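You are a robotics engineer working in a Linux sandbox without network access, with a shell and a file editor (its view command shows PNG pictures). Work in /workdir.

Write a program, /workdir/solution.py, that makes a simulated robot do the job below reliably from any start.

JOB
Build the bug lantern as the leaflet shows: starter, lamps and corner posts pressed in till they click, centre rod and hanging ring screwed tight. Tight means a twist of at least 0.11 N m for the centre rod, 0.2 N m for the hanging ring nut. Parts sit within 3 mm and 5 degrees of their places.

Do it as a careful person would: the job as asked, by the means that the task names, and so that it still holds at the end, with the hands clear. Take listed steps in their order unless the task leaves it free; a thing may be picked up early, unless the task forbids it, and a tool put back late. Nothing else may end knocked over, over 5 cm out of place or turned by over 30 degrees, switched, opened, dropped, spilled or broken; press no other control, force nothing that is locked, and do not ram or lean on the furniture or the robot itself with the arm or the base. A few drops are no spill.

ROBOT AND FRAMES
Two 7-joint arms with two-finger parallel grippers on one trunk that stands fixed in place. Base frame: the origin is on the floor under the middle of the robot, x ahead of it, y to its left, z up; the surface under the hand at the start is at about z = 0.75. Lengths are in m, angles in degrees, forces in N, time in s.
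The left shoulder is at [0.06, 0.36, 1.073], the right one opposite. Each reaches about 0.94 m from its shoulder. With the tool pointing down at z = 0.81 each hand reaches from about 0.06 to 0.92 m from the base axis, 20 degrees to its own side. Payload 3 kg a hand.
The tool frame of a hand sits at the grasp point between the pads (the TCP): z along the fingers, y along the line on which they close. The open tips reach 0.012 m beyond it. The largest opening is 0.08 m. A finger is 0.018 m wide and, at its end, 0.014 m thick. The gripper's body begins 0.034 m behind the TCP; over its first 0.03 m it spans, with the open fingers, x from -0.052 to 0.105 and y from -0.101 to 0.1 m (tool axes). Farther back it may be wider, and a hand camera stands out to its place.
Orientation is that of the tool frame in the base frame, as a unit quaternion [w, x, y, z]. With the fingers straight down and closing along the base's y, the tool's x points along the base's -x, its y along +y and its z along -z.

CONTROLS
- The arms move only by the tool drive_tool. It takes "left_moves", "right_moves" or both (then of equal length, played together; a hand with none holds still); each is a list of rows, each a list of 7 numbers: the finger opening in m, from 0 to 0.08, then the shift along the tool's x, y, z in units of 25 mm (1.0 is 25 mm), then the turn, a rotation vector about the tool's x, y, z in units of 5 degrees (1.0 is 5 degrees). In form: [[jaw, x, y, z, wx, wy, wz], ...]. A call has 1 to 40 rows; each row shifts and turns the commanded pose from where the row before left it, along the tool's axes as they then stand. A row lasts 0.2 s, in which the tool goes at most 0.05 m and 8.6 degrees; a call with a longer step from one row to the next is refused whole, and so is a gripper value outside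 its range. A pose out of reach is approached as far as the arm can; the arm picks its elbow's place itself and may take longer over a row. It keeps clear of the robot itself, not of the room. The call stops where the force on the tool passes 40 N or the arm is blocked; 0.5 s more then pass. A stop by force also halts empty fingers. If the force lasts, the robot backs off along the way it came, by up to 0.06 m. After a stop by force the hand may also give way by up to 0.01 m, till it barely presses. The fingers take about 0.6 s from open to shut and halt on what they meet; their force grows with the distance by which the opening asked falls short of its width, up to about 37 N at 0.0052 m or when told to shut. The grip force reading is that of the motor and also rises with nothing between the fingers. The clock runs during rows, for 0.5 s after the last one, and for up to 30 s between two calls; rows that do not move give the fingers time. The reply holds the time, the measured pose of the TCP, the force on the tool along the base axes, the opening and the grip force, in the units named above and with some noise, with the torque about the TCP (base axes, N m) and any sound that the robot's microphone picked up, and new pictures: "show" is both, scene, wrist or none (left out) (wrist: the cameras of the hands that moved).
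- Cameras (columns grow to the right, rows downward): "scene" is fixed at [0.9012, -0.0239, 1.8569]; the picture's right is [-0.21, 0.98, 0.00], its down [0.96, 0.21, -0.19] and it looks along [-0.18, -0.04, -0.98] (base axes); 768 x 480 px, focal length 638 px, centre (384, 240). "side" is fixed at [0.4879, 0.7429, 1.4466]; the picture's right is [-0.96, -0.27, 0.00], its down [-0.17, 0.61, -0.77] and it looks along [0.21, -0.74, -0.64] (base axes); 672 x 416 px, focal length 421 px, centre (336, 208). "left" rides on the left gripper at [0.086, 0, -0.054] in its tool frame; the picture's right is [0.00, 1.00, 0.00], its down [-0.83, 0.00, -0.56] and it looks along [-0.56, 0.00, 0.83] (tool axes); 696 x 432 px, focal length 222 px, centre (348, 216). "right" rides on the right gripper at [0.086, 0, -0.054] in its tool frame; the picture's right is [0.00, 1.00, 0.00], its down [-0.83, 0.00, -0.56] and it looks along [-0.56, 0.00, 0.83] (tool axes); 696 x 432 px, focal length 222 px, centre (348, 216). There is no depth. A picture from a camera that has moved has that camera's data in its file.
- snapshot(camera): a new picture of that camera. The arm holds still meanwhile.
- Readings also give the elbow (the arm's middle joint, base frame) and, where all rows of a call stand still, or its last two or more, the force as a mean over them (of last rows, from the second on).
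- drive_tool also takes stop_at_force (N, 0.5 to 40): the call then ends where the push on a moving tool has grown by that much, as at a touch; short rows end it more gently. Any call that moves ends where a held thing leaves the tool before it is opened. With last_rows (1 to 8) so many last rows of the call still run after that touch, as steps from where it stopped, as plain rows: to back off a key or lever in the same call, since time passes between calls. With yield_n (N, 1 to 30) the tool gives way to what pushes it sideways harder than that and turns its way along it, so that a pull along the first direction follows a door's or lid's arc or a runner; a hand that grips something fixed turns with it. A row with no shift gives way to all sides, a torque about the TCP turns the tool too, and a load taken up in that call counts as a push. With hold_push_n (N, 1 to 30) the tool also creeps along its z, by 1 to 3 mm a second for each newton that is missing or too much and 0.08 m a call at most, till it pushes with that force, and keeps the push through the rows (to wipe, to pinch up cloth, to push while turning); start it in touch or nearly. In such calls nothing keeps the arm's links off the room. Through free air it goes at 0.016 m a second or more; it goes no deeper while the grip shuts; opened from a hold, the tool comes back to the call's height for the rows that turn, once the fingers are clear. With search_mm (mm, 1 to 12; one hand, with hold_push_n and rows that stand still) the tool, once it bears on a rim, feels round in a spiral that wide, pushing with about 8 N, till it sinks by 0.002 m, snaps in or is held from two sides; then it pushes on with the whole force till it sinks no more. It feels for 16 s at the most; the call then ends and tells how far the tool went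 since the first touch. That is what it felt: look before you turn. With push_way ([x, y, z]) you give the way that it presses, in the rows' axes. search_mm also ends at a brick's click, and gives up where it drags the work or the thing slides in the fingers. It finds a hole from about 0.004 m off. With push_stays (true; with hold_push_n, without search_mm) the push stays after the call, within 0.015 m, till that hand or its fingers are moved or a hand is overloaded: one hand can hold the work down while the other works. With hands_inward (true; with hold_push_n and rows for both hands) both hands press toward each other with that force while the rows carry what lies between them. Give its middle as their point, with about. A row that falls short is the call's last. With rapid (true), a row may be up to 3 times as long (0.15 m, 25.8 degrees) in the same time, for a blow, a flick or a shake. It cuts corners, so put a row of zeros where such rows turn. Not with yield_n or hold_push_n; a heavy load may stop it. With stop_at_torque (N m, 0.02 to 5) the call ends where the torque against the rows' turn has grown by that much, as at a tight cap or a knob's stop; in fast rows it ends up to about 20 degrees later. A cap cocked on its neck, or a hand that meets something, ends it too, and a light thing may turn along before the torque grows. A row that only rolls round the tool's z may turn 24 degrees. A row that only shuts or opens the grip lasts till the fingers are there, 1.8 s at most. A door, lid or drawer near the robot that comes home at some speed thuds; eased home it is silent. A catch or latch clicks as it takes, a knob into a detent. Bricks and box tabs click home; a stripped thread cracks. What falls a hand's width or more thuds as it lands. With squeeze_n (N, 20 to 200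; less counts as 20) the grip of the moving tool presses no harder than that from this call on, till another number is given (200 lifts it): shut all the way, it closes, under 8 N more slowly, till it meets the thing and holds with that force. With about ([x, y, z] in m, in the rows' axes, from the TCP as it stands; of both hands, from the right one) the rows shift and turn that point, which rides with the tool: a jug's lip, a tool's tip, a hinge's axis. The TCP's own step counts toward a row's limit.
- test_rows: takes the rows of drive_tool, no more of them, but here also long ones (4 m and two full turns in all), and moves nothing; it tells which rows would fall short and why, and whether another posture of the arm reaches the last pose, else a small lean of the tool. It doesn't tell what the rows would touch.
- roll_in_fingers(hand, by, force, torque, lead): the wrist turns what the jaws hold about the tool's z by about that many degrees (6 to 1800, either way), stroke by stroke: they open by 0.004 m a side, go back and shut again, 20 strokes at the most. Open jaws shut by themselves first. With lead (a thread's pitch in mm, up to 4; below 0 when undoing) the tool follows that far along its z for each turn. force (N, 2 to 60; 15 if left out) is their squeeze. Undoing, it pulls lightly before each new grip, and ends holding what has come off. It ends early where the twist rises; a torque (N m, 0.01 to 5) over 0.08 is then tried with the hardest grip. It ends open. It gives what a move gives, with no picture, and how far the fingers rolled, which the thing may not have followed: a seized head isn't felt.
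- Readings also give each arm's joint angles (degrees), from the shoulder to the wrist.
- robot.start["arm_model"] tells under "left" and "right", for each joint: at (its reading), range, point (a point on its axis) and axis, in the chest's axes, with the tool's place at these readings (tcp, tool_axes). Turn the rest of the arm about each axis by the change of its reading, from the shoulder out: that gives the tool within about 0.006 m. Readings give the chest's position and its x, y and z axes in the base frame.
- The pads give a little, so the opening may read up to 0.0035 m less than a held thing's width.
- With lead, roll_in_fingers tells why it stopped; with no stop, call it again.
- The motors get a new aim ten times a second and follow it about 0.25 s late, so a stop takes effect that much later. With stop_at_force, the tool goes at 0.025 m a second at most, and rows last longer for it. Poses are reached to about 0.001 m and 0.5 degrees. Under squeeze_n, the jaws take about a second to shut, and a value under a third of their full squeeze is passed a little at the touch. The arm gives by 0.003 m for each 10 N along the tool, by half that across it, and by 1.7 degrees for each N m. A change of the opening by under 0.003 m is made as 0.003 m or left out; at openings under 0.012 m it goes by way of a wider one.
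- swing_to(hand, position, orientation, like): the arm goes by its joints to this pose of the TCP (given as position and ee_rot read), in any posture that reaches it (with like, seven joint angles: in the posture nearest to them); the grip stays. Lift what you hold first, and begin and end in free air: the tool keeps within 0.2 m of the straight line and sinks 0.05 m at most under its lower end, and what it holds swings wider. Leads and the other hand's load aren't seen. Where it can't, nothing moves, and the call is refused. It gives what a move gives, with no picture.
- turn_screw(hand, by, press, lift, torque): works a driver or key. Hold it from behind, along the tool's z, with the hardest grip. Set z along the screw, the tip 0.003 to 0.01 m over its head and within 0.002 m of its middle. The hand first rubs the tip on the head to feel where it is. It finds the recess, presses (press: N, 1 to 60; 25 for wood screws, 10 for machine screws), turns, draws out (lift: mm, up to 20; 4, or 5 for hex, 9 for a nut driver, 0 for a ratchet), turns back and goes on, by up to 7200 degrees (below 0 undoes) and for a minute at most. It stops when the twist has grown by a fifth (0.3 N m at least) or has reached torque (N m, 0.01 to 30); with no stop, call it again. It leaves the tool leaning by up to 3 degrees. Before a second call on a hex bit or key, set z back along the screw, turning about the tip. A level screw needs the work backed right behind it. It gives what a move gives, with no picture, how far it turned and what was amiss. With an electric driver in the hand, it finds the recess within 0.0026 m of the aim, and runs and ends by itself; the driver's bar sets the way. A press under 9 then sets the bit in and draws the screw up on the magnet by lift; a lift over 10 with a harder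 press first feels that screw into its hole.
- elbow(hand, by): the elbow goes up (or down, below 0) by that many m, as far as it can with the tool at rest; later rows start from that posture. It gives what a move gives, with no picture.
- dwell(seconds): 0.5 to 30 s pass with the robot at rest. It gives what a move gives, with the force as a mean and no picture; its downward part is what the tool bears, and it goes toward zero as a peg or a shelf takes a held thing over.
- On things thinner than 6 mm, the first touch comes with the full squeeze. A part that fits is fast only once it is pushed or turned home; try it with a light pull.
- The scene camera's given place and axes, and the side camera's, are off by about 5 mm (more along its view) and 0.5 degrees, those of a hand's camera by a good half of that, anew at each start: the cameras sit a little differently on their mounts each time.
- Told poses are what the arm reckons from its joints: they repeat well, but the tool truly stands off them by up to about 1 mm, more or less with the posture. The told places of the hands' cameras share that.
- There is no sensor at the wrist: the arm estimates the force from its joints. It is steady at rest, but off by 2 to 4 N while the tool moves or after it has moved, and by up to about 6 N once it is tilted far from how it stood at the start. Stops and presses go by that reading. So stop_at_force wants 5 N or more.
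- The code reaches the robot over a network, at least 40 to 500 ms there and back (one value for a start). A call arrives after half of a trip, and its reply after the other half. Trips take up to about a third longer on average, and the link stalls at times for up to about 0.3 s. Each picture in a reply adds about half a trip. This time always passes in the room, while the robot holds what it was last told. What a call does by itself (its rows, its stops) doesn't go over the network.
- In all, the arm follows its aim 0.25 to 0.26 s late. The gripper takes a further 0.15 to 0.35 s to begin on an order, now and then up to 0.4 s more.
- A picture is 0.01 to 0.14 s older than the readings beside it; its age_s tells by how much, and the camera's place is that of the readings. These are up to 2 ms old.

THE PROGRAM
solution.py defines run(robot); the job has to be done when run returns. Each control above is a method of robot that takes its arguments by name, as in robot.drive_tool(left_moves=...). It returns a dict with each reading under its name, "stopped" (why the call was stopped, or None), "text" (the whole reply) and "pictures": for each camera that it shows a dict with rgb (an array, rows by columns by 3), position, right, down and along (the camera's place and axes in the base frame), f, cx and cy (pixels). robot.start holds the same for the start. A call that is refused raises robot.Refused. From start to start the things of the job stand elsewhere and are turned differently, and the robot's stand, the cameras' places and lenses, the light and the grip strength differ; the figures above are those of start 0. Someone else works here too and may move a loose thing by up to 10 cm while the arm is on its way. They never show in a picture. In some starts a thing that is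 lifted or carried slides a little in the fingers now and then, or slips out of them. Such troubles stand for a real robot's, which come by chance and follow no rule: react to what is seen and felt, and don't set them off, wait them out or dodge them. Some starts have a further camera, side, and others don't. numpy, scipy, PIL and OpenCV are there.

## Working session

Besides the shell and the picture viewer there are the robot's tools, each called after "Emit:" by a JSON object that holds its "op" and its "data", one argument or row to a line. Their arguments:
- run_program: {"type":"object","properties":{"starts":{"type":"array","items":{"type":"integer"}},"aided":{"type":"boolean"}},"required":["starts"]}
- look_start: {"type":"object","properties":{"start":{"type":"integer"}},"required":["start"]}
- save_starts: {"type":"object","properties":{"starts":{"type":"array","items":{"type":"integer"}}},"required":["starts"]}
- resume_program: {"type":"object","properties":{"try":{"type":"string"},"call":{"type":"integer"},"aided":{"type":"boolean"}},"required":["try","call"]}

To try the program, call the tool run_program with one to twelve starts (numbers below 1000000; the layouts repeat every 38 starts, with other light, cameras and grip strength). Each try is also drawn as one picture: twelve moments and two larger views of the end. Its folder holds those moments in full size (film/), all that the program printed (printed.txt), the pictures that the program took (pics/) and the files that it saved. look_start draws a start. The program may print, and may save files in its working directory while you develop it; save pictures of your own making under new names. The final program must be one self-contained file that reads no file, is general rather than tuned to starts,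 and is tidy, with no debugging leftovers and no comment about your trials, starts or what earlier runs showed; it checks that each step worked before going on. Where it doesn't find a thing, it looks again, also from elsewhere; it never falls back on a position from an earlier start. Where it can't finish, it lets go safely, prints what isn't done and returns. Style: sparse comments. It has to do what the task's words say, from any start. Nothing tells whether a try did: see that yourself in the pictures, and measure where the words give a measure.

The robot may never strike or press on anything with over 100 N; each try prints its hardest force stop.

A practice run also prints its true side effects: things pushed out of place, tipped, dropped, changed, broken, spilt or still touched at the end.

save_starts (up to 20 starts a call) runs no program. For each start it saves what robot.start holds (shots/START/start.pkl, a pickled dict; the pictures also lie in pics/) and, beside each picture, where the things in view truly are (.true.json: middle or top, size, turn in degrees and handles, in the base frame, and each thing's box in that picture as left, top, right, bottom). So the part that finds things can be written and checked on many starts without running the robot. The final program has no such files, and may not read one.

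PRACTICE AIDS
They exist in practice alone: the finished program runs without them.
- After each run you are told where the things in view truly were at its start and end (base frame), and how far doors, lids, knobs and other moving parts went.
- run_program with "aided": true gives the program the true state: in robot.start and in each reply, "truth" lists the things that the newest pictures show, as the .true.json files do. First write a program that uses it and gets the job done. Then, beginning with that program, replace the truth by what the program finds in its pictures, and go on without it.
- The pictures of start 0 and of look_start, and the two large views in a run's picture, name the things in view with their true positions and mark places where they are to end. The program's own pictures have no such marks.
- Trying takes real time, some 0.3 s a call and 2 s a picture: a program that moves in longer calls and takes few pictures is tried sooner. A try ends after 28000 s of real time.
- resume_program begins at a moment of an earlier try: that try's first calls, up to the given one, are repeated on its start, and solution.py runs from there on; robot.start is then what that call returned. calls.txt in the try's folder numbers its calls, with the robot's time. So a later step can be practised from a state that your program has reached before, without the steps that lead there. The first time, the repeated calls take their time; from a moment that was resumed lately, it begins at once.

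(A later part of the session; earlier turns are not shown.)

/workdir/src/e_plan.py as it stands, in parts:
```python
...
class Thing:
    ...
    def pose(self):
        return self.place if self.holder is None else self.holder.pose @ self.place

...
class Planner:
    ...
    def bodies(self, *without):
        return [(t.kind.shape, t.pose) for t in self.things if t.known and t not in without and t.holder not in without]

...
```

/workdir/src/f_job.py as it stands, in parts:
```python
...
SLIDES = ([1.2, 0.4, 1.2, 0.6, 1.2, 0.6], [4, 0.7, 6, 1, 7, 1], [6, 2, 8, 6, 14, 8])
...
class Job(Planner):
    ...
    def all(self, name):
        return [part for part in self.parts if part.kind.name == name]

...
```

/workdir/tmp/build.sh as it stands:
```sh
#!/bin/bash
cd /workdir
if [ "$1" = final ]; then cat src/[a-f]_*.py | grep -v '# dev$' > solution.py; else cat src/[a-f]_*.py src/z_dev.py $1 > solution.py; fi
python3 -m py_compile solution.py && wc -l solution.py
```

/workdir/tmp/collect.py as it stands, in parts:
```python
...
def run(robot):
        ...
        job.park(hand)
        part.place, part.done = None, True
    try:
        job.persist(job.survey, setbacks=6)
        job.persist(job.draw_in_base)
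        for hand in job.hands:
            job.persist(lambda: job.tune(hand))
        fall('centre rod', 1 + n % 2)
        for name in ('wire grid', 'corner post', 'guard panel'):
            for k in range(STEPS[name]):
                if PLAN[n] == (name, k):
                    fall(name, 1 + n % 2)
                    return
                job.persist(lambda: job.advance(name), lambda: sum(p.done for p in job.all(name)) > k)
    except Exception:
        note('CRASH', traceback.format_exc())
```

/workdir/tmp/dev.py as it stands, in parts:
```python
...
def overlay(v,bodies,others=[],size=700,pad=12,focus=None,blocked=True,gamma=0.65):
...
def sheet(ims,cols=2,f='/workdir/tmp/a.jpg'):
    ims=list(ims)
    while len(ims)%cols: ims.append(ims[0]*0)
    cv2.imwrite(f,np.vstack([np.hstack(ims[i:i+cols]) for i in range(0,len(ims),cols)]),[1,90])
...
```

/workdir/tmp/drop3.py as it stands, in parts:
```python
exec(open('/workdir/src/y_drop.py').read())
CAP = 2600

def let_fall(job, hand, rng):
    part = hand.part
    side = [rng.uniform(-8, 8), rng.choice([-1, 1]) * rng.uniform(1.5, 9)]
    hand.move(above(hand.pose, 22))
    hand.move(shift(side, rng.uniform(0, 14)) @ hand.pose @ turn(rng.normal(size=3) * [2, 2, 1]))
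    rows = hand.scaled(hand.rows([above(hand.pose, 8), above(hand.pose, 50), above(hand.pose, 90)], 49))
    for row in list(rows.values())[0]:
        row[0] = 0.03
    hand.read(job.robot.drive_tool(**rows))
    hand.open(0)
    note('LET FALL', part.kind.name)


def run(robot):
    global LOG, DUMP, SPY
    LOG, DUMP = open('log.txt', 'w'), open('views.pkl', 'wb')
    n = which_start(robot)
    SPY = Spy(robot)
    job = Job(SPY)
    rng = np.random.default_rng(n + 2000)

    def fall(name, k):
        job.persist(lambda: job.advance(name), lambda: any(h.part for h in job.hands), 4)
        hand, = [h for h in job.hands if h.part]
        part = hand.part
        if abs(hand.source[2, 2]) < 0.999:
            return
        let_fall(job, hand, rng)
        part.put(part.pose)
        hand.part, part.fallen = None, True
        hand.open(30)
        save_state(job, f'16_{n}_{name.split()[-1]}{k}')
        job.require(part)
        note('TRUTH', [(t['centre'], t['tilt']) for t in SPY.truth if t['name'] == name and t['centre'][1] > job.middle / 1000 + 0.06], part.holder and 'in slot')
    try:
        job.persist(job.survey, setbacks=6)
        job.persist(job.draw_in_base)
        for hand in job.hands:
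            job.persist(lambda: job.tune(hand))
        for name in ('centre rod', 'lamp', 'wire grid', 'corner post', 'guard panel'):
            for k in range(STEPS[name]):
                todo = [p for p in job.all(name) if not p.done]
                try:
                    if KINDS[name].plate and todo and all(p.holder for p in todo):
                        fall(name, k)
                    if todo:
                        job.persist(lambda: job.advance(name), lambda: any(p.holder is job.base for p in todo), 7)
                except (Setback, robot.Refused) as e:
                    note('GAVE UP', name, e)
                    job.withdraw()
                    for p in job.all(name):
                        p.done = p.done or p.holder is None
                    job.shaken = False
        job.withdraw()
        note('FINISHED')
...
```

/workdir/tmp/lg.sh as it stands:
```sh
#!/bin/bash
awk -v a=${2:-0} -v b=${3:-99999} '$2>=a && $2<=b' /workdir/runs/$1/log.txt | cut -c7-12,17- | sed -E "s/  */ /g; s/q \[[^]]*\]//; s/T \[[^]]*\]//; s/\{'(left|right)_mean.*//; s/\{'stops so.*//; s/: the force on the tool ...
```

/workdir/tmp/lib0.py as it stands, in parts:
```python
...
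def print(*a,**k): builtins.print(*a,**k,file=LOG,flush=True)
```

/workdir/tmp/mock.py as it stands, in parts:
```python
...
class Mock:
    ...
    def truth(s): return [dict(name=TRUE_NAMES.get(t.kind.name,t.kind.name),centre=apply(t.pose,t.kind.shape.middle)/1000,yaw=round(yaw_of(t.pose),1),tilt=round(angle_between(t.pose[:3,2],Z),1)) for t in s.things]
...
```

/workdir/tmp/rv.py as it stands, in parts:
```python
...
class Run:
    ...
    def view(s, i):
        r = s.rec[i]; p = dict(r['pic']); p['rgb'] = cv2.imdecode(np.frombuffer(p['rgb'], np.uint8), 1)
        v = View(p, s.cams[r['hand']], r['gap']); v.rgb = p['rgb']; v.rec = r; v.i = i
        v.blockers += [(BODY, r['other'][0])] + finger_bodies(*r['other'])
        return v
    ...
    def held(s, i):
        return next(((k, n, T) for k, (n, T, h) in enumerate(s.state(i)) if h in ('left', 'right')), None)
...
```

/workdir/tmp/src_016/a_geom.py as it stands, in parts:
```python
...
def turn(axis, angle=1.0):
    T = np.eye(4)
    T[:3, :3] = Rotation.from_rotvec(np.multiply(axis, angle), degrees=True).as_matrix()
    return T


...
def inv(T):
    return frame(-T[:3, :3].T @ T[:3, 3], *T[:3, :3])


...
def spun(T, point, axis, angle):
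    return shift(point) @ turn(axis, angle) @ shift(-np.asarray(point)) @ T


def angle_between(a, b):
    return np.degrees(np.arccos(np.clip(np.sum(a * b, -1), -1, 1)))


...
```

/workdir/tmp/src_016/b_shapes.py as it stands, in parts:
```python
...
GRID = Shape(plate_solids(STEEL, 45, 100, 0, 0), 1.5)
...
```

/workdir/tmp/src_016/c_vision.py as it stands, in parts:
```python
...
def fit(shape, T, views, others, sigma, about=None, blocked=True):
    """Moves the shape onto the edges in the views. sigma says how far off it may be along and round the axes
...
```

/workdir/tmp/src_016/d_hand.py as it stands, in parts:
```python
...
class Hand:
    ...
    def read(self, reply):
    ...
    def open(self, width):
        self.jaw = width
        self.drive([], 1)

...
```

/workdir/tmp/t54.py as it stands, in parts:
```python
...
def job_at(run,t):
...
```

```bash
cd /workdir; tmp/lg.sh 016_start7 482 646 150 | grep -v "#" | head -50
```

```text
 482 seek wire grid 0.99 [675. 250.1 769.9] z[-1 61 79] yaw 180.0 ERR [ 0.5 -0.2 -0.6] tilt 37.8/37 yaw 180.0/0.0
 482 refit wire grid 0.95 [674.8 250.2 769.9] z[-1 61 79] yaw 179.9 ERR [ 0.5 -0.2 -0.5] tilt 37.8/37 yaw 179.9/0.0
 482 TRUTH [([0.674, 0.281, 0.81], 37), ([0.668, 0.204, 0.804], 0)] None
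 482 PICK wire grid left spot(16,101,w3) at [ 16. 0. 101.] along [-50. 0. -87.] x [-87. 0. 50.] skew 0 drag None cost 10.8 lean 30 [11. 51. 2. 71. 5. 
 516 refit rack 0.83 [710.3 329.4 749.8] z[ 0 0 100] yaw -0.1 
 516 showing wire grid 1.26 ERR [ 0.1 -0.4 -0.1] tilt 0.1/0 yaw -0.1/0.0
 524 PLACE wire grid left [ 0. 29. 30.] early 0 cost 7.5 lean 30 room 1.1 [ 40. 51. -9. 69. -19. 76. -53.]
 535 refit base 0.98 [656.6 47.9 749.4] z[ 0 0 100] yaw -94.6 ERR [-0.3 -0.1 -1.6] tilt 0.2/0 yaw -94.6/-95.0
 535 watcher [ 0.6 -0.4 -0.1 -0. -0. 0.3] 1.18
 535 sight0 0.74 [-0.6 0.1 1. -0.2 0.2 0.2] ERR [0.7 2.4 1.6] tilt 0.3/3 yaw -95.0/-95.0
 535 sight1 0.77 [-0.8 0.1 2.5 -0.2 -3.9 0.2] ERR [ 0.4 -0.7 -0.9] tilt 3.8/3 yaw -95.0/-95.0
 535 line up [ 0.3 2.4 -30.2] 0.4
 541 lowered 15.1
 559 felt 13.1 [ 5.5 -3.5]
 561 refit base 0.95 [656.4 47.6 749.5] z[ 0 0 100] yaw -94.5 ERR [-0.6 -0.4 -1.5] tilt 0.1/0 yaw -94.5/-95.0
 561 watcher [ 0.6 -0.1 -0.2 -0. -0. -0. ] 1.18
 561 sight0 0.69 [-0.8 0.2 -0.2 0.4 -0.3 -0. ] ERR [1.6 6.8 2.8] tilt 1.2/11 yaw -94.3/-94.0
 561 sight1 0.75 [ 0. 0.4 3.8 0.6 6.1 -0.2] ERR [ 2.3 15.1 1.8] tilt 5.8/11 yaw -94.2/-94.0
 561 line up [ -5.2 2.8 -18.3] 5.8
 564 refit base 0.94 [656.4 47.6 749.3] z[ 0 0 100] yaw -94.6 ERR [-0.6 -0.4 -1.7] tilt 0.1/0 yaw -94.6/-95.0
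 564 watcher [ 0.5 0.2 -0. 0. -0. 0.1] 1.16
 564 sight0 0.75 [-0.2 -0. -0.9 -0.2 -1.7 0.3] ERR [ 1.2 14. 0.4] tilt 1.6/16 yaw -94.7/-95.0
 564 sight1 0.75 [ 0.6 -0.1 -2.1 -0.2 -3.1 0.3] ERR [ 1.1 13. 1.4] tilt 2.9/16 yaw -94.8/-95.0
 564 line up [ -0.3 0.1 -20.5] 1.5
 569 lowered 11.3
 588 felt 9.0 [3.9 3.2]
 590 refit base 0.88 [656.6 47.6 749.4] z[ 0 0 100] yaw -94.6 ERR [-0.4 -0.4 -1.6] tilt 0.1/0 yaw -94.6/-95.0
 590 watcher [ 0.5 -0.2 -0.1 0. -0. -0. ] 1.25
 590 sight0 0.74 [-0.8 0.1 0.9 0.3 -0.8 -0.1] ERR [ 1.4 11.9 -1.2] tilt 0.7/12 yaw -94.5/-94.0
 590 sight1 0.74 [ 2. 0.3 -3.9 0.4 -1.4 -0.1] ERR [ 1.5 11.9 4.1] tilt 0.5/12 yaw -94.4/-94.0
 590 line up [ -3.1 -2.9 -18.2] 0.7
 593 refit base 0.93 [656.7 47.7 749.5] z[ 0 0 100] yaw -94.6 ERR [-0.3 -0.3 -1.5] tilt 0.1/0 yaw -94.6/-95.0
 593 watcher [ 0.7 -0.4 -0.1 -0. -0. 0.1] 1.17
 593 sight0 0.74 [-0.9 -0.1 -0.1 -0.2 -0.1 0.3] ERR [ 1.1 12.5 -0.7] tilt 0.7/13 yaw -95.0/-95.0
 593 sight1 0.75 [ 2. -0. -3.8 -0.2 -1.2 0.3] ERR [ 1.1 12.5 3.6] tilt 0.5/13 yaw -95.0/-95.0
 593 line up [ -0.1 0.6 -20.6] 0.8
 599 lowered 8.3
 617 felt 7.7 [5.5 1.8]
 619 SETBACK: the wire grid does not go in
 621 PLACE wire grid left [ 0. 29. 30.] early 0 cost 7.0 lean 24 room 1.4 [11. 36. 12. 98. 24. 42. 89.]
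 634 refit base 0.81 [656.8 47.3 749.6] z[ 0 0 100] yaw -94.6 ERR [-0.2 -0.6 -1.4] tilt 0.1/0 yaw -94.6/-95.0
 634 watcher [ 1.5 0.1 -0.7 -0. -0. 0. ] 1.25
 634 sight0 0.66 [-1.7 0.4 -0.5 -0.2 -3. 0.1] ERR [-1.5 -7. -2.8] tilt 2.8/11 yaw 85.3/85.0
 634 sight1 0.79 [ 2. 0. -2.7 -0.6 -11.5 0.2] ERR [-0.9 -1. -0.9] tilt 11.2/11 yaw 85.1/85.0
 634 line up [ -0.3 -0.4 -36.1] 11.3
 637 refit base 0.96 [657.1 47.7 749.6] z[ 0 0 100] yaw -94.5 ERR [ 0.2 -0.2 -1.4] tilt 0.1/0 yaw -94.5/-95.0
 637 watcher [ 2.1 -0.2 -0.6 0. -0. -0.1] 1.24
 637 sight0 0.79 [-0.3 0.2 0. -0.2 -0.5 -0. ] ERR [-0.1 -0. -0.7] tilt 0.3/0 yaw 85.6/86.0
 637 sight1 0.81 [-0.5 0.2 0.2 -0.2 -0.1 0. ] ERR [-0.1 -0.3 -0.8] tilt 0.2/0 yaw 85.5/86.0
 637 line up [ 0.1 -0. -19.8] 0.4
```

```bash
cd /workdir/tmp; cat > t114.py <<'E'
exec(open('t54.py').read().split("if __name__")[0])
np.set_printoptions(precision=1)
ims=[]
for t in (535,564,590):
    R,i,J=job_at('016_start7',t+0.7)
    V=[R.view(i-1),R.view(i)]
    k,n,T=R.held(i); B=R.bodies(i,[k]); tool=V[0].tool
    for a in (0,8,-8,16,-16):
        P,q,_=fit(GRID,tool@turn(Y,a)@inv(tool)@T,V,B,SLIDES[1],tool)
        print(t,a,'%.2f'%q,'tilt %.1f'%angle_between(P[:3,2],Z),[round(fit(GRID,P,[v],B,[.3]*6,tool)[1],2) for v in V],R.truth(i,n,P[:3,3])['tilt'])
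    ims+=[overlay(V[1],[(GRID,T)],B,size=400,pad=40)]
sheet(ims,3)
E
OMP_NUM_THREADS=1 python3 t114.py
```

```text
535 0 0.76 tilt 3.7 [np.float64(0.81), np.float64(0.7)] 3
535 8 0.75 tilt 5.9 [np.float64(0.87), np.float64(0.58)] 3
535 -8 0.78 tilt 3.5 [np.float64(0.81), np.float64(0.72)] 3
535 16 0.72 tilt 10.6 [np.float64(0.85), np.float64(0.55)] 3
535 -16 0.77 tilt 3.6 [np.float64(0.8), np.float64(0.73)] 3
564 0 0.75 tilt 3.9 [np.float64(0.9), np.float64(0.58)] 16
564 8 0.69 tilt 10.1 [np.float64(0.82), np.float64(0.51)] 16
564 -8 0.74 tilt 5.8 [np.float64(0.89), np.float64(0.59)] 16
564 16 0.58 tilt 15.1 [np.float64(0.62), np.float64(0.57)] 16
564 -16 0.78 tilt 16.3 [np.float64(0.85), np.float64(0.72)] 16
590 0 0.73 tilt 1.0 [np.float64(0.87), np.float64(0.57)] 12
590 8 0.73 tilt 0.8 [np.float64(0.87), np.float64(0.57)] 12
590 -8 0.74 tilt 10.2 [np.float64(0.84), np.float64(0.63)] 12
590 16 0.71 tilt 9.6 [np.float64(0.82), np.float64(0.54)] 12
590 -16 0.75 tilt 11.9 [np.float64(0.83), np.float64(0.66)] 12
```

View /workdir/tmp/a.jpg

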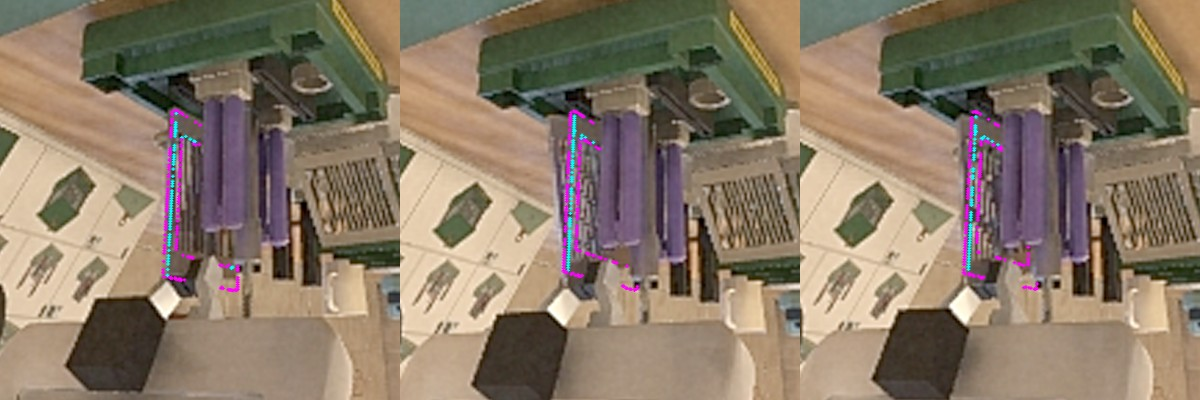

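```bash
cd /workdir; python3 - <<'E'
s=open('tmp/drop3.py').read()
s=s.replace("CAP = 2600","CAP = 1450")
s=s.replace("side = [rng.uniform(-8, 8), rng.choice([-1, 1]) * rng.uniform(1.5, 9)]","side = [rng.uniform(-8, 8), rng.choice([-1, 1]) * rng.uniform(4, 10)]")
s=s.replace("@ hand.pose @ turn(rng.normal(size=3) * [2, 2, 1]))","@ spun(hand.pose, hand.pose[:3, 3] - 100 * Z, X, -np.sign(side[1]) * rng.uniform(0, 5)) @ turn(rng.normal(size=3) * [0, 2, 1]))")
s=s.replace("f'16_{n}_","f'19_{n}_").replace("n + 2000","n + 3000")
s=s.replace("('centre rod', 'lamp', 'wire grid', 'corner post', 'guard panel')","('wire grid', 'corner post', 'guard panel')")
s=s.replace("for p in todo), 7)","for p in todo), 4)")
s=s.replace("todo = [p for p in job.all(name) if not p.done]","todo = [p for p in job.all(name) if not p.done]")
open('tmp/drop4.py','w').write(s)
E
tmp/build.sh /workdir/tmp/drop4.py
```

```text
2443 solution.py
```

Emit:
{"op": "run_program", "data": {
  "starts": [1,3,4,5,6,8,9,10,11,13,14,15],
  "aided": true
}}

```text
start 1: the program ran to its end; ended at 1342 s after 466 calls; force stops 0; side effects: none; picture: runs/019_start1/film.png
truly, at the start (base frame, m): bug lantern base middle [0.716, 0.095, 0.773], turned -92.0 degrees; guard panel middle [0.668, 0.508, 0.806], turned 0.0 degrees; guard panel middle [0.668, 0.458, 0.806], turned 0.0 degrees; guard panel middle [0.668, 0.408, 0.806], turned 0.0 degrees; guard panel middle [0.668, 0.358, 0.806], turned 0.0 degrees; wire grid middle [0.668, 0.304, 0.804], turned 0.0 degrees; wire grid middle [0.668, 0.254, 0.804], turned 0.0 degrees; lantern roof middle [0.657, -0.124, 0.772], turned 90.0 degrees; corner post middle [0.795, 0.26, 0.814], turned 0.0 degrees; corner post middle [0.795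, 0.34, 0.814], turned 0.0 degrees; corner post middle [0.795, 0.42, 0.814], turned 0.0 degrees; corner post middle [0.795, 0.5, 0.814], turned 0.0 degrees; violet lamp middle [0.89, -0.207, 0.758], turned 97.0 degrees; violet lamp middle [0.756, -0.387, 0.758], turned -175.0 degrees; lamp starter middle [0.61, -0.302, 0.771], turned 0.0 degrees; centre rod middle [0.795, -0.223, 0.834], turned 0.0 degrees
truly, at the end (base frame, m): bug lantern base middle [0.652, 0.102, 0.773], turned -90.0 degrees; guard panel middle [0.651, 0.035, 0.846], turned 180.0 degrees; guard panel middle [0.654, 0.167, 0.846], turned 0.0 degrees; guard panel middle [0.652, 0.353, 0.773], turned 4.0 degrees; guard panel middle [0.718, 0.1, 0.846], turned -90.0 degrees; wire grid middle [0.681, 0.101, 0.83], turned -90.0 degrees; wire grid middle [0.675, 0.269, 0.771], turned 1.0 degrees; lantern roof middle [0.657, -0.124, 0.772], turned 90.0 degrees; corner post middle [0.587, 0.168, 0.84], turned -1.0 degrees; corner post middle [0.718, 0.035, 0.84], turned 0.0 degrees; corner post middle [0.586, 0.036, 0.84], turned -91.0 degrees; corner post middle [0.719, 0.167, 0.84], turned 0.0 degrees; violet lamp middle [0.89, -0.207, 0.758], turned 97.0 degrees; violet lamp middle [0.756, -0.387, 0.758], turned -175.0 degrees; lamp starter middle [0.61, -0.302, 0.771], turned 0.0 degrees; centre rod middle [0.795, -0.223, 0.834], turned 0.0 degrees

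start 3: the program ran to its end; ended at 1462 s after 452 calls; force stops 0; side effects: none; picture: runs/019_start3/film.png
truly, at the start (base frame, m): bug lantern base middle [0.693, 0.056, 0.773], turned -91.0 degrees; guard panel middle [0.668, 0.458, 0.806], turned 0.0 degrees; guard panel middle [0.668, 0.408, 0.806], turned 0.0 degrees; guard panel middle [0.668, 0.358, 0.806], turned 0.0 degrees; guard panel middle [0.668, 0.308, 0.806], turned 0.0 degrees; wire grid middle [0.668, 0.254, 0.804], turned 0.0 degrees; wire grid middle [0.668, 0.204, 0.804], turned 0.0 degrees; lantern roof middle [0.685, -0.162, 0.772], turned 0.0 degrees; corner post middle [0.795, 0.21, 0.814], turned 0.0 degrees; corner post middle [0.795, 0.29, 0.814], turned 0.0 degrees; corner post middle [0.795, 0.37, 0.814], turned 0.0 degrees; corner post middle [0.795, 0.45, 0.814], turned 0.0 degrees; violet lamp middle [0.874, -0.203, 0.758], turned -99.0 degrees; violet lamp middle [0.879, -0.329, 0.758], turned -112.0 degrees; lamp starter middle [0.62, -0.355, 0.771], turned 0.0 degrees; centre rod middle [0.805, -0.275, 0.834], turned 0.0 degrees
truly, at the end (base frame, m): bug lantern base middle [0.655, 0.053, 0.773], turned -90.0 degrees; guard panel middle [0.655, 0.119, 0.846], turned 0.0 degrees; guard panel middle [0.721, 0.054, 0.846], turned -90.0 degrees; guard panel middle [0.672, 0.345, 0.806], turned 1.0 degrees; guard panel middle [0.682, 0.337, 0.806], turned 1.0 degrees; wire grid middle [0.684, 0.053, 0.83], turned -90.0 degrees; wire grid middle [0.725, 0.207, 0.769], turned 0.0 degrees; lantern roof middle [0.685, -0.162, 0.772], turned 0.0 degrees; corner post middle [0.721, -0.013, 0.84], turned 0.0 degrees; corner post middle [0.589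, 0.119, 0.84], turned -1.0 degrees; corner post middle [0.589, -0.013, 0.84], turned 0.0 degrees; corner post middle [0.721, 0.119, 0.84], turned 0.0 degrees; violet lamp middle [0.874, -0.203, 0.758], turned -99.0 degrees; violet lamp middle [0.879, -0.329, 0.758], turned -112.0 degrees; lamp starter middle [0.62, -0.355, 0.771], turned 0.0 degrees; centre rod middle [0.805, -0.275, 0.834], turned 0.0 degrees

start 4: the program ran to its end; ended at 1285 s after 454 calls; force stops 0; side effects: none; picture: runs/019_start4/film.png
truly, at the start (base frame, m): bug lantern base middle [0.756, -0.008, 0.773], turned -92.0 degrees; guard panel middle [0.718, 0.408, 0.806], turned 0.0 degrees; guard panel middle [0.718, 0.358, 0.806], turned 0.0 degrees; guard panel middle [0.718, 0.308, 0.806], turned 0.0 degrees; guard panel middle [0.718, 0.258, 0.806], turned 0.0 degrees; wire grid middle [0.718, 0.204, 0.804], turned 0.0 degrees; wire grid middle [0.718, 0.154, 0.804], turned 0.0 degrees; lantern roof middle [0.735, -0.212, 0.772], turned 0.0 degrees; corner post middle [0.845, 0.16, 0.814], turned 0.0 degrees; corner post middle [0.845, 0.24, 0.814], turned 0.0 degrees; corner post middle [0.845, 0.32, 0.814], turned 0.0 degrees; corner post middle [0.845, 0.4, 0.814], turned 0.0 degrees; violet lamp middle [0.796, -0.487, 0.758], turned 175.0 degrees; violet lamp middle [0.952, -0.419, 0.758], turned -78.0 degrees; lamp starter middle [0.67, -0.405, 0.771], turned 0.0 degrees; centre rod middle [0.855, -0.325, 0.834], turned 0.0 degrees
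truly, at the end (base frame, m): bug lantern base middle [0.705, -0.002, 0.773], turned -90.0 degrees; guard panel middle [0.771, -0.002, 0.846], turned -90.0 degrees; guard panel middle [0.705, -0.068, 0.846], turned 0.0 degrees; guard panel middle [0.705, 0.064, 0.846], turned 0.0 degrees; guard panel middle [0.694, 0.272, 0.772], turned -4.0 degrees; wire grid middle [0.734, -0.002, 0.83], turned -91.0 degrees; wire grid middle [0.757, 0.127, 0.776], turned 0.0 degrees; lantern roof middle [0.735, -0.212, 0.772], turned 0.0 degrees; corner post middle [0.77, -0.069, 0.84], turned -1.0 degrees; corner post middle [0.638, -0.068, 0.84], turned 0.0 degrees; corner post middle [0.771, 0.063, 0.84], turned 0.0 degrees; corner post middle [0.639, 0.064, 0.84], turned 0.0 degrees; violet lamp middle [0.796, -0.487, 0.758], turned 175.0 degrees; violet lamp middle [0.952, -0.419, 0.758], turned -78.0 degrees; lamp starter middle [0.67, -0.405, 0.771], turned 0.0 degrees; centre rod middle [0.855, -0.325, 0.834], turned 0.0 degrees

start 5: the program ran to its end; ended at 1464 s after 479 calls; force stops 0; side effects: bl guard2 on the floor; picture: runs/019_start5/film.png
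truly, at the start (base frame, m): bug lantern base middle [0.736, 0.157, 0.773], turned -83.0 degrees; guard panel middle [0.668, 0.558, 0.806], turned 0.0 degrees; guard panel middle [0.668, 0.508, 0.806], turned 0.0 degrees; guard panel middle [0.668, 0.458, 0.806], turned 0.0 degrees; guard panel middle [0.668, 0.408, 0.806], turned 0.0 degrees; wire grid middle [0.668, 0.354, 0.804], turned 0.0 degrees; wire grid middle [0.668, 0.304, 0.804], turned 0.0 degrees; lantern roof middle [0.685, -0.062, 0.772], turned 0.0 degrees; corner post middle [0.795, 0.31, 0.814], turned 0.0 degrees; corner post middle [0.795, 0.39, 0.814], turned 0.0 degrees; corner post middle [0.795, 0.47, 0.814], turned 0.0 degrees; corner post middle [0.795, 0.55, 0.814], turned 0.0 degrees; violet lamp middle [0.895, -0.124, 0.758], turned -97.0 degrees; violet lamp middle [0.878, -0.185, 0.802], turned -117.0 degrees; lamp starter middle [0.62, -0.255, 0.771], turned 0.0 degrees; centre rod middle [0.805, -0.175, 0.834], turned 0.0 degrees
truly, at the end (base frame, m): bug lantern base middle [0.656, 0.149, 0.773], turned -91.0 degrees; guard panel middle [0.661, 0.613, 0.759], turned 0.0 degrees; guard panel middle [0.667, 0.501, 0.806], turned 0.0 degrees; guard panel middle [0.626, 0.503, 0.002], turned 178.0 degrees; guard panel middle [0.667, 0.408, 0.806], turned 0.0 degrees; wire grid middle [0.674, 0.382, 0.798], turned 0.0 degrees; wire grid middle [0.657, 0.28, 0.767], turned -1.0 degrees; lantern roof middle [0.685, -0.062, 0.772], turned 0.0 degrees; corner post middle [0.721, 0.082, 0.84], turned -1.0 degrees; corner post middle [0.591, 0.216, 0.84], turned -1.0 degrees; corner post middle [0.589, 0.084, 0.84], turned -1.0 degrees; corner post middle [0.723, 0.214, 0.84],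 turned -1.0 degrees; violet lamp middle [0.895, -0.124, 0.758], turned -97.0 degrees; violet lamp middle [0.878, -0.185, 0.802], turned -117.0 degrees; lamp starter middle [0.62, -0.255, 0.771], turned 0.0 degrees; centre rod middle [0.805, -0.175, 0.834], turned 0.0 degrees

start 6: the program ran to its end; ended at 1076 s after 376 calls; force stops 0; side effects: none; picture: runs/019_start6/film.png
truly, at the start (base frame, m): bug lantern base middle [0.688, 0.095, 0.773], turned -96.0 degrees; guard panel middle [0.668, 0.508, 0.806], turned 0.0 degrees; guard panel middle [0.668, 0.458, 0.806], turned 0.0 degrees; guard panel middle [0.668, 0.408, 0.806], turned 0.0 degrees; guard panel middle [0.668, 0.358, 0.806], turned 0.0 degrees; wire grid middle [0.668, 0.304, 0.804], turned 0.0 degrees; wire grid middle [0.668, 0.254, 0.804], turned 0.0 degrees; lantern roof middle [0.685, -0.112, 0.772], turned 0.0 degrees; corner post middle [0.795, 0.26, 0.814], turned 0.0 degrees; corner post middle [0.795, 0.34, 0.814], turned 0.0 degrees; corner post middle [0.795, 0.42, 0.814], turned 0.0 degrees; corner post middle [0.795, 0.5, 0.814], turned 0.0 degrees; violet lamp middle [0.878, -0.263, 0.802], turned -175.0 degrees; violet lamp middle [0.911, -0.175, 0.758], turned 80.0 degrees; lamp starter middle [0.62, -0.305, 0.771], turned 0.0 degrees; centre rod middle [0.805, -0.225, 0.834], turned 0.0 degrees
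truly, at the end (base frame, m): bug lantern base middle [0.657, 0.096, 0.773], turned -91.0 degrees; guard panel middle [0.658, 0.565, 0.762], turned 2.0 degrees; guard panel middle [0.657, 0.162, 0.846], turned -1.0 degrees; guard panel middle [0.654, 0.029, 0.846], turned -1.0 degrees; guard panel middle [0.722, 0.095, 0.846], turned -91.0 degrees; wire grid middle [0.688, 0.096, 0.83], turned -91.0 degrees; wire grid middle [0.68, 0.269, 0.771], turned -2.0 degrees; lantern roof middle [0.685, -0.112, 0.772], turned 0.0 degrees; corner post middle [0.592, 0.163, 0.84], turned -2.0 degrees; corner post middle [0.721, 0.028, 0.84], turned -1.0 degrees; corner post middle [0.724, 0.16, 0.84], turned -2.0 degrees; corner post middle [0.589, 0.031, 0.84], turned -92.0 degrees; violet lamp middle [0.878, -0.263, 0.802], turned -175.0 degrees; violet lamp middle [0.911, -0.175, 0.758], turned 80.0 degrees; lamp starter middle [0.62, -0.305, 0.771], turned 0.0 degrees; centre rod middle [0.805, -0.225, 0.834], turned 0.0 degrees

start 8: the program ran to its end; ended at 1253 s after 462 calls; force stops 0; side effects: none; picture: runs/019_start8/film.png
truly, at the start (base frame, m): bug lantern base middle [0.767, 0.042, 0.773], turned -86.0 degrees; guard panel middle [0.668, 0.458, 0.806], turned 0.0 degrees; guard panel middle [0.668, 0.408, 0.806], turned 0.0 degrees; guard panel middle [0.668, 0.358, 0.806], turned 0.0 degrees; guard panel middle [0.668, 0.308, 0.806], turned 0.0 degrees; wire grid middle [0.668, 0.254, 0.804], turned 0.0 degrees; wire grid middle [0.668, 0.204, 0.804], turned 0.0 degrees; lantern roof middle [0.713, -0.167, 0.772], turned -8.0 degrees; corner post middle [0.795, 0.21, 0.814], turned 0.0 degrees; corner post middle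 [0.795, 0.29, 0.814], turned 0.0 degrees; corner post middle [0.795, 0.37, 0.814], turned 0.0 degrees; corner post middle [0.795, 0.45, 0.814], turned 0.0 degrees; violet lamp middle [0.733, -0.348, 0.806], turned -1.0 degrees; violet lamp middle [0.899, -0.25, 0.758], turned -121.0 degrees; lamp starter middle [0.613, -0.36, 0.771], turned -1.0 degrees; centre rod middle [0.8, -0.284, 0.834], turned -1.0 degrees
truly, at the end (base frame, m): bug lantern base middle [0.655, 0.048, 0.773], turned -87.0 degrees; guard panel middle [0.658, -0.018, 0.846], turned 3.0 degrees; guard panel middle [0.721, 0.052, 0.846], turned -87.0 degrees; guard panel middle [0.652, 0.114, 0.846], turned -177.0 degrees; guard panel middle [0.589, 0.045, 0.846], turned -87.0 degrees; wire grid middle [0.67, 0.312, 0.771], turned -1.0 degrees; wire grid middle [0.684, 0.049, 0.83], turned 93.0 degrees; lantern roof middle [0.713, -0.167, 0.772], turned -8.0 degrees; corner post middle [0.717, 0.117, 0.84], turned 3.0 degrees; corner post middle [0.593, -0.022, 0.84], turned 3.0 degrees; corner post middle [0.585, 0.11, 0.84], turned 3.0 degrees; corner post middle [0.725, -0.015, 0.84], turned 3.0 degrees; violet lamp middle [0.733, -0.348, 0.806], turned -1.0 degrees; violet lamp middle [0.899, -0.25, 0.758], turned -121.0 degrees; lamp starter middle [0.613, -0.36, 0.771], turned -1.0 degrees; centre rod middle [0.8, -0.284, 0.834], turned -1.0 degrees

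start 9: the program ran to its end; ended at 1481 s after 462 calls; force stops 0; side effects: none; picture: runs/019_start9/film.png
truly, at the start (base frame, m): bug lantern base middle [0.716, 0.057, 0.773], turned -93.0 degrees; guard panel middle [0.668, 0.458, 0.806], turned 0.0 degrees; guard panel middle [0.668, 0.408, 0.806], turned 0.0 degrees; guard panel middle [0.668, 0.358, 0.806], turned 0.0 degrees; guard panel middle [0.668, 0.308, 0.806], turned 0.0 degrees; wire grid middle [0.668, 0.254, 0.804], turned 0.0 degrees; wire grid middle [0.668, 0.204, 0.804], turned 0.0 degrees; lantern roof middle [0.674, -0.169, 0.772], turned 175.0 degrees; corner post middle [0.795, 0.21, 0.814], turned 0.0 degrees; corner post middle [0.795, 0.29, 0.814], turned 0.0 degrees; corner post middle [0.795, 0.37, 0.814], turned 0.0 degrees; corner post middle [0.795, 0.45, 0.814], turned 0.0 degrees; violet lamp middle [0.893, -0.302, 0.758], turned 65.0 degrees; violet lamp middle [0.864, -0.191, 0.758], turned -80.0 degrees; lamp starter middle [0.62, -0.355, 0.771], turned 0.0 degrees; centre rod middle [0.805, -0.275, 0.834], turned 0.0 degrees
truly, at the end (base frame, m): bug lantern base middle [0.656, 0.049, 0.773], turned -91.0 degrees; guard panel middle [0.73, 0.544, 0.757], turned 0.0 degrees; guard panel middle [0.655, -0.016, 0.846], turned -1.0 degrees; guard panel middle [0.722, 0.049, 0.846], turned -91.0 degrees; guard panel middle [0.657, 0.116, 0.846], turned -1.0 degrees; wire grid middle [0.627, 0.05, 0.83], turned -91.0 degrees; wire grid middle [0.685, 0.049, 0.83], turned -91.0 degrees; lantern roof middle [0.674, -0.169, 0.772], turned 175.0 degrees; corner post middle [0.721, -0.018, 0.84], turned -1.0 degrees; corner post middle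 [0.723, 0.114, 0.84], turned -1.0 degrees; corner post middle [0.591, 0.117, 0.84], turned -1.0 degrees; corner post middle [0.589, -0.015, 0.84], turned -1.0 degrees; violet lamp middle [0.893, -0.302, 0.758], turned 65.0 degrees; violet lamp middle [0.864, -0.191, 0.758], turned -80.0 degrees; lamp starter middle [0.62, -0.355, 0.771], turned 0.0 degrees; centre rod middle [0.805, -0.275, 0.834], turned 0.0 degrees

start 10: the program ran to its end; ended at 1236 s after 489 calls; force stops 0; side effects: none; picture: runs/019_start10/film.png
truly, at the start (base frame, m): bug lantern base middle [0.706, 0.001, 0.773], turned -85.0 degrees; guard panel middle [0.668, 0.408, 0.806], turned 0.0 degrees; guard panel middle [0.668, 0.358, 0.806], turned 0.0 degrees; guard panel middle [0.668, 0.308, 0.806], turned 0.0 degrees; guard panel middle [0.668, 0.258, 0.806], turned 0.0 degrees; wire grid middle [0.668, 0.204, 0.804], turned 0.0 degrees; wire grid middle [0.668, 0.154, 0.804], turned 0.0 degrees; lantern roof middle [0.681, -0.21, 0.772], turned -2.0 degrees; corner post middle [0.795, 0.16, 0.814], turned 0.0 degrees; corner post middle [0.795, 0.24, 0.814], turned 0.0 degrees; corner post middle [0.795, 0.32, 0.814], turned 0.0 degrees; corner post middle [0.795, 0.4, 0.814], turned 0.0 degrees; violet lamp middle [0.861, -0.261, 0.758], turned 105.0 degrees; violet lamp middle [0.9, -0.383, 0.758], turned 122.0 degrees; lamp starter middle [0.609, -0.401, 0.771], turned -2.0 degrees; centre rod middle [0.797, -0.327, 0.834], turned -2.0 degrees
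truly, at the end (base frame, m): bug lantern base middle [0.654, 0.001, 0.773], turned -91.0 degrees; guard panel middle [0.655, 0.066, 0.846], turned -1.0 degrees; guard panel middle [0.653, -0.065, 0.846], turned -1.0 degrees; guard panel middle [0.719, 0.0, 0.846], turned -91.0 degrees; guard panel middle [0.588, 0.001, 0.846], turned -92.0 degrees; wire grid middle [0.683, 0.0, 0.83], turned -91.0 degrees; wire grid middle [0.666, 0.151, 0.812], turned 1.0 degrees; lantern roof middle [0.681, -0.21, 0.772], turned -2.0 degrees; corner post middle [0.718, -0.067, 0.84], turned -1.0 degrees; corner post middle [0.59, 0.068, 0.84], turned -2.0 degrees; corner post middle [0.587, -0.064, 0.84], turned -2.0 degrees; corner post middle [0.722, 0.065, 0.84], turned -1.0 degrees; violet lamp middle [0.861, -0.261, 0.758], turned 105.0 degrees; violet lamp middle [0.9, -0.383, 0.758], turned 122.0 degrees; lamp starter middle [0.609, -0.401, 0.771], turned -2.0 degrees; centre rod middle [0.797, -0.327, 0.834], turned -2.0 degrees

start 11: the program ran to its end; ended at 1451 s after 515 calls; force stops 0; side effects: none; picture: runs/019_start11/film.png
truly, at the start (base frame, m): bug lantern base middle [0.717, 0.051, 0.773], turned -92.0 degrees; guard panel middle [0.668, 0.458, 0.806], turned 0.0 degrees; guard panel middle [0.668, 0.408, 0.806], turned 0.0 degrees; guard panel middle [0.668, 0.358, 0.806], turned 0.0 degrees; guard panel middle [0.668, 0.308, 0.806], turned 0.0 degrees; wire grid middle [0.668, 0.254, 0.804], turned 0.0 degrees; wire grid middle [0.668, 0.204, 0.804], turned 0.0 degrees; lantern roof middle [0.685, -0.162, 0.772], turned 0.0 degrees; corner post middle [0.795, 0.21, 0.814], turned 0.0 degrees; corner post middle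 [0.795, 0.29, 0.814], turned 0.0 degrees; corner post middle [0.795, 0.37, 0.814], turned 0.0 degrees; corner post middle [0.795, 0.45, 0.814], turned 0.0 degrees; violet lamp middle [0.74, -0.34, 0.806], turned 0.0 degrees; violet lamp middle [0.901, -0.213, 0.758], turned 71.0 degrees; lamp starter middle [0.62, -0.355, 0.771], turned 0.0 degrees; centre rod middle [0.805, -0.275, 0.834], turned 0.0 degrees
truly, at the end (base frame, m): bug lantern base middle [0.659, 0.05, 0.773], turned -92.0 degrees; guard panel middle [0.662, 0.116, 0.846], turned -2.0 degrees; guard panel middle [0.725, 0.048, 0.846], turned -92.0 degrees; guard panel middle [0.593, 0.054, 0.846], turned 88.0 degrees; guard panel middle [0.656, -0.015, 0.846], turned -2.0 degrees; wire grid middle [0.674, 0.245, 0.804], turned -1.0 degrees; wire grid middle [0.674, 0.224, 0.8], turned -1.0 degrees; lantern roof middle [0.685, -0.162, 0.772], turned 0.0 degrees; corner post middle [0.722, -0.018, 0.84], turned -2.0 degrees; corner post middle [0.596, 0.119, 0.84], turned -3.0 degrees; corner post middle [0.59, -0.013, 0.84], turned -2.0 degrees; corner post middle [0.727, 0.113, 0.84], turned -2.0 degrees; violet lamp middle [0.74, -0.34, 0.806], turned 0.0 degrees; violet lamp middle [0.901, -0.213, 0.758], turned 71.0 degrees; lamp starter middle [0.62, -0.355, 0.771], turned 0.0 degrees; centre rod middle [0.805, -0.275, 0.834], turned 0.0 degrees

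start 13: the program ran to its end; ended at 1403 s after 455 calls; force stops 0; side effects: none; picture: runs/019_start13/film.png
truly, at the start (base frame, m): bug lantern base middle [0.756, -0.013, 0.773], turned -93.0 degrees; guard panel middle [0.718, 0.408, 0.806], turned 0.0 degrees; guard panel middle [0.718, 0.358, 0.806], turned 0.0 degrees; guard panel middle [0.718, 0.308, 0.806], turned 0.0 degrees; guard panel middle [0.718, 0.258, 0.806], turned 0.0 degrees; wire grid middle [0.718, 0.204, 0.804], turned 0.0 degrees; wire grid middle [0.718, 0.154, 0.804], turned 0.0 degrees; lantern roof middle [0.731, -0.217, 0.772], turned 1.0 degrees; corner post middle [0.845, 0.16, 0.814], turned 0.0 degrees; corner post middle [0.845, 0.24, 0.814], turned 0.0 degrees; corner post middle [0.845, 0.32, 0.814], turned 0.0 degrees; corner post middle [0.845, 0.4, 0.814], turned 0.0 degrees; violet lamp middle [0.9, -0.455, 0.758], turned -105.0 degrees; violet lamp middle [0.913, -0.297, 0.758], turned -103.0 degrees; lamp starter middle [0.669, -0.411, 0.771], turned 1.0 degrees; centre rod middle [0.853, -0.328, 0.834], turned 1.0 degrees
truly, at the end (base frame, m): bug lantern base middle [0.704, -0.007, 0.773], turned -91.0 degrees; guard panel middle [0.702, -0.073, 0.846], turned -1.0 degrees; guard panel middle [0.705, 0.059, 0.846], turned -1.0 degrees; guard panel middle [0.769, -0.007, 0.846], turned -91.0 degrees; guard panel middle [0.638, -0.006, 0.846], turned -91.0 degrees; wire grid middle [0.729, 0.123, 0.766], turned -1.0 degrees; wire grid middle [0.735, -0.007, 0.83], turned -91.0 degrees; lantern roof middle [0.731, -0.217, 0.772], turned 1.0 degrees; corner post middle [0.769, -0.074, 0.84], turned -1.0 degrees; corner post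 middle [0.637, -0.072, 0.84], turned -1.0 degrees; corner post middle [0.771, 0.058, 0.84], turned -1.0 degrees; corner post middle [0.639, 0.06, 0.84], turned -1.0 degrees; violet lamp middle [0.9, -0.455, 0.758], turned -105.0 degrees; violet lamp middle [0.913, -0.297, 0.758], turned -103.0 degrees; lamp starter middle [0.669, -0.411, 0.771], turned 1.0 degrees; centre rod middle [0.853, -0.328, 0.834], turned 1.0 degrees

start 14: the program ran to its end; ended at 1324 s after 465 calls; force stops 0; side effects: none; picture: runs/019_start14/film.png
truly, at the start (base frame, m): bug lantern base middle [0.71, 0.099, 0.773], turned -172.0 degrees; guard panel middle [0.668, 0.508, 0.806], turned 0.0 degrees; guard panel middle [0.668, 0.458, 0.806], turned 0.0 degrees; guard panel middle [0.668, 0.408, 0.806], turned 0.0 degrees; guard panel middle [0.668, 0.358, 0.806], turned 0.0 degrees; wire grid middle [0.668, 0.304, 0.804], turned 0.0 degrees; wire grid middle [0.668, 0.254, 0.804], turned 0.0 degrees; lantern roof middle [0.685, -0.112, 0.772], turned 0.0 degrees; corner post middle [0.795, 0.26, 0.814], turned 0.0 degrees; corner post middle [0.795, 0.34, 0.814], turned 0.0 degrees; corner post middle [0.795, 0.42, 0.814], turned 0.0 degrees; corner post middle [0.795, 0.5, 0.814], turned 0.0 degrees; violet lamp middle [0.904, -0.235, 0.758], turned -103.0 degrees; violet lamp middle [0.866, -0.345, 0.758], turned -144.0 degrees; lamp starter middle [0.62, -0.305, 0.771], turned 0.0 degrees; centre rod middle [0.805, -0.225, 0.834], turned 0.0 degrees
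truly, at the end (base frame, m): bug lantern base middle [0.661, 0.094, 0.773], turned 178.0 degrees; guard panel middle [0.659, 0.029, 0.846], turned -2.0 degrees; guard panel middle [0.65, 0.569, 0.764], turned 0.0 degrees; guard panel middle [0.664, 0.161, 0.846], turned -2.0 degrees; guard panel middle [0.727, 0.093, 0.846], turned -92.0 degrees; wire grid middle [0.662, 0.126, 0.83], turned -2.0 degrees; wire grid middle [0.684, 0.22, 0.769], turned 2.0 degrees; lantern roof middle [0.685, -0.112, 0.772], turned 0.0 degrees; corner post middle [0.729, 0.158, 0.84], turned -92.0 degrees; corner post middle [0.597, 0.163, 0.84], turned -2.0 degrees; corner post middle [0.593, 0.031, 0.84], turned -1.0 degrees; corner post middle [0.725, 0.026, 0.84], turned -1.0 degrees; violet lamp middle [0.904, -0.235, 0.758], turned -103.0 degrees; violet lamp middle [0.866, -0.345, 0.758], turned -144.0 degrees; lamp starter middle [0.62, -0.305, 0.771], turned 0.0 degrees; centre rod middle [0.805, -0.225, 0.834], turned 0.0 degrees

start 15: the program ran to its end; ended at 1072 s after 407 calls; force stops 0; side effects: none; picture: runs/019_start15/film.png
truly, at the start (base frame, m): bug lantern base middle [0.711, 0.098, 0.773], turned -89.0 degrees; guard panel middle [0.668, 0.508, 0.806], turned 0.0 degrees; guard panel middle [0.668, 0.458, 0.806], turned 0.0 degrees; guard panel middle [0.668, 0.408, 0.806], turned 0.0 degrees; guard panel middle [0.668, 0.358, 0.806], turned 0.0 degrees; wire grid middle [0.668, 0.304, 0.804], turned 0.0 degrees; wire grid middle [0.668, 0.254, 0.804], turned 0.0 degrees; lantern roof middle [0.677, -0.101, 0.772], turned 0.0 degrees; corner post middle [0.795, 0.26, 0.814], turned 0.0 degrees; corner post middle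 [0.795, 0.34, 0.814], turned 0.0 degrees; corner post middle [0.795, 0.42, 0.814], turned 0.0 degrees; corner post middle [0.795, 0.5, 0.814], turned 0.0 degrees; violet lamp middle [0.905, -0.283, 0.758], turned -116.0 degrees; violet lamp middle [0.746, -0.365, 0.758], turned -179.0 degrees; lamp starter middle [0.612, -0.294, 0.771], turned 0.0 degrees; centre rod middle [0.797, -0.214, 0.834], turned 0.0 degrees
truly, at the end (base frame, m): bug lantern base middle [0.654, 0.104, 0.773], turned -91.0 degrees; guard panel middle [0.675, 0.567, 0.759], turned -2.0 degrees; guard panel middle [0.656, 0.169, 0.846], turned 0.0 degrees; guard panel middle [0.655, 0.039, 0.846], turned -1.0 degrees; guard panel middle [0.72, 0.103, 0.846], turned -91.0 degrees; wire grid middle [0.697, 0.234, 0.769], turned -1.0 degrees; wire grid middle [0.684, 0.103, 0.83], turned -91.0 degrees; lantern roof middle [0.677, -0.101, 0.772], turned 0.0 degrees; corner post middle [0.589, 0.171, 0.84], turned -1.0 degrees; corner post middle [0.72, 0.037, 0.84], turned 0.0 degrees; corner post middle [0.588, 0.039, 0.84], turned -91.0 degrees; corner post middle [0.721, 0.169, 0.84], turned -1.0 degrees; violet lamp middle [0.905, -0.283, 0.758], turned -116.0 degrees; violet lamp middle [0.746, -0.365, 0.758], turned -179.0 degrees; lamp starter middle [0.612, -0.294, 0.771], turned 0.0 degrees; centre rod middle [0.797, -0.214, 0.834], turned 0.0 degrees
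```

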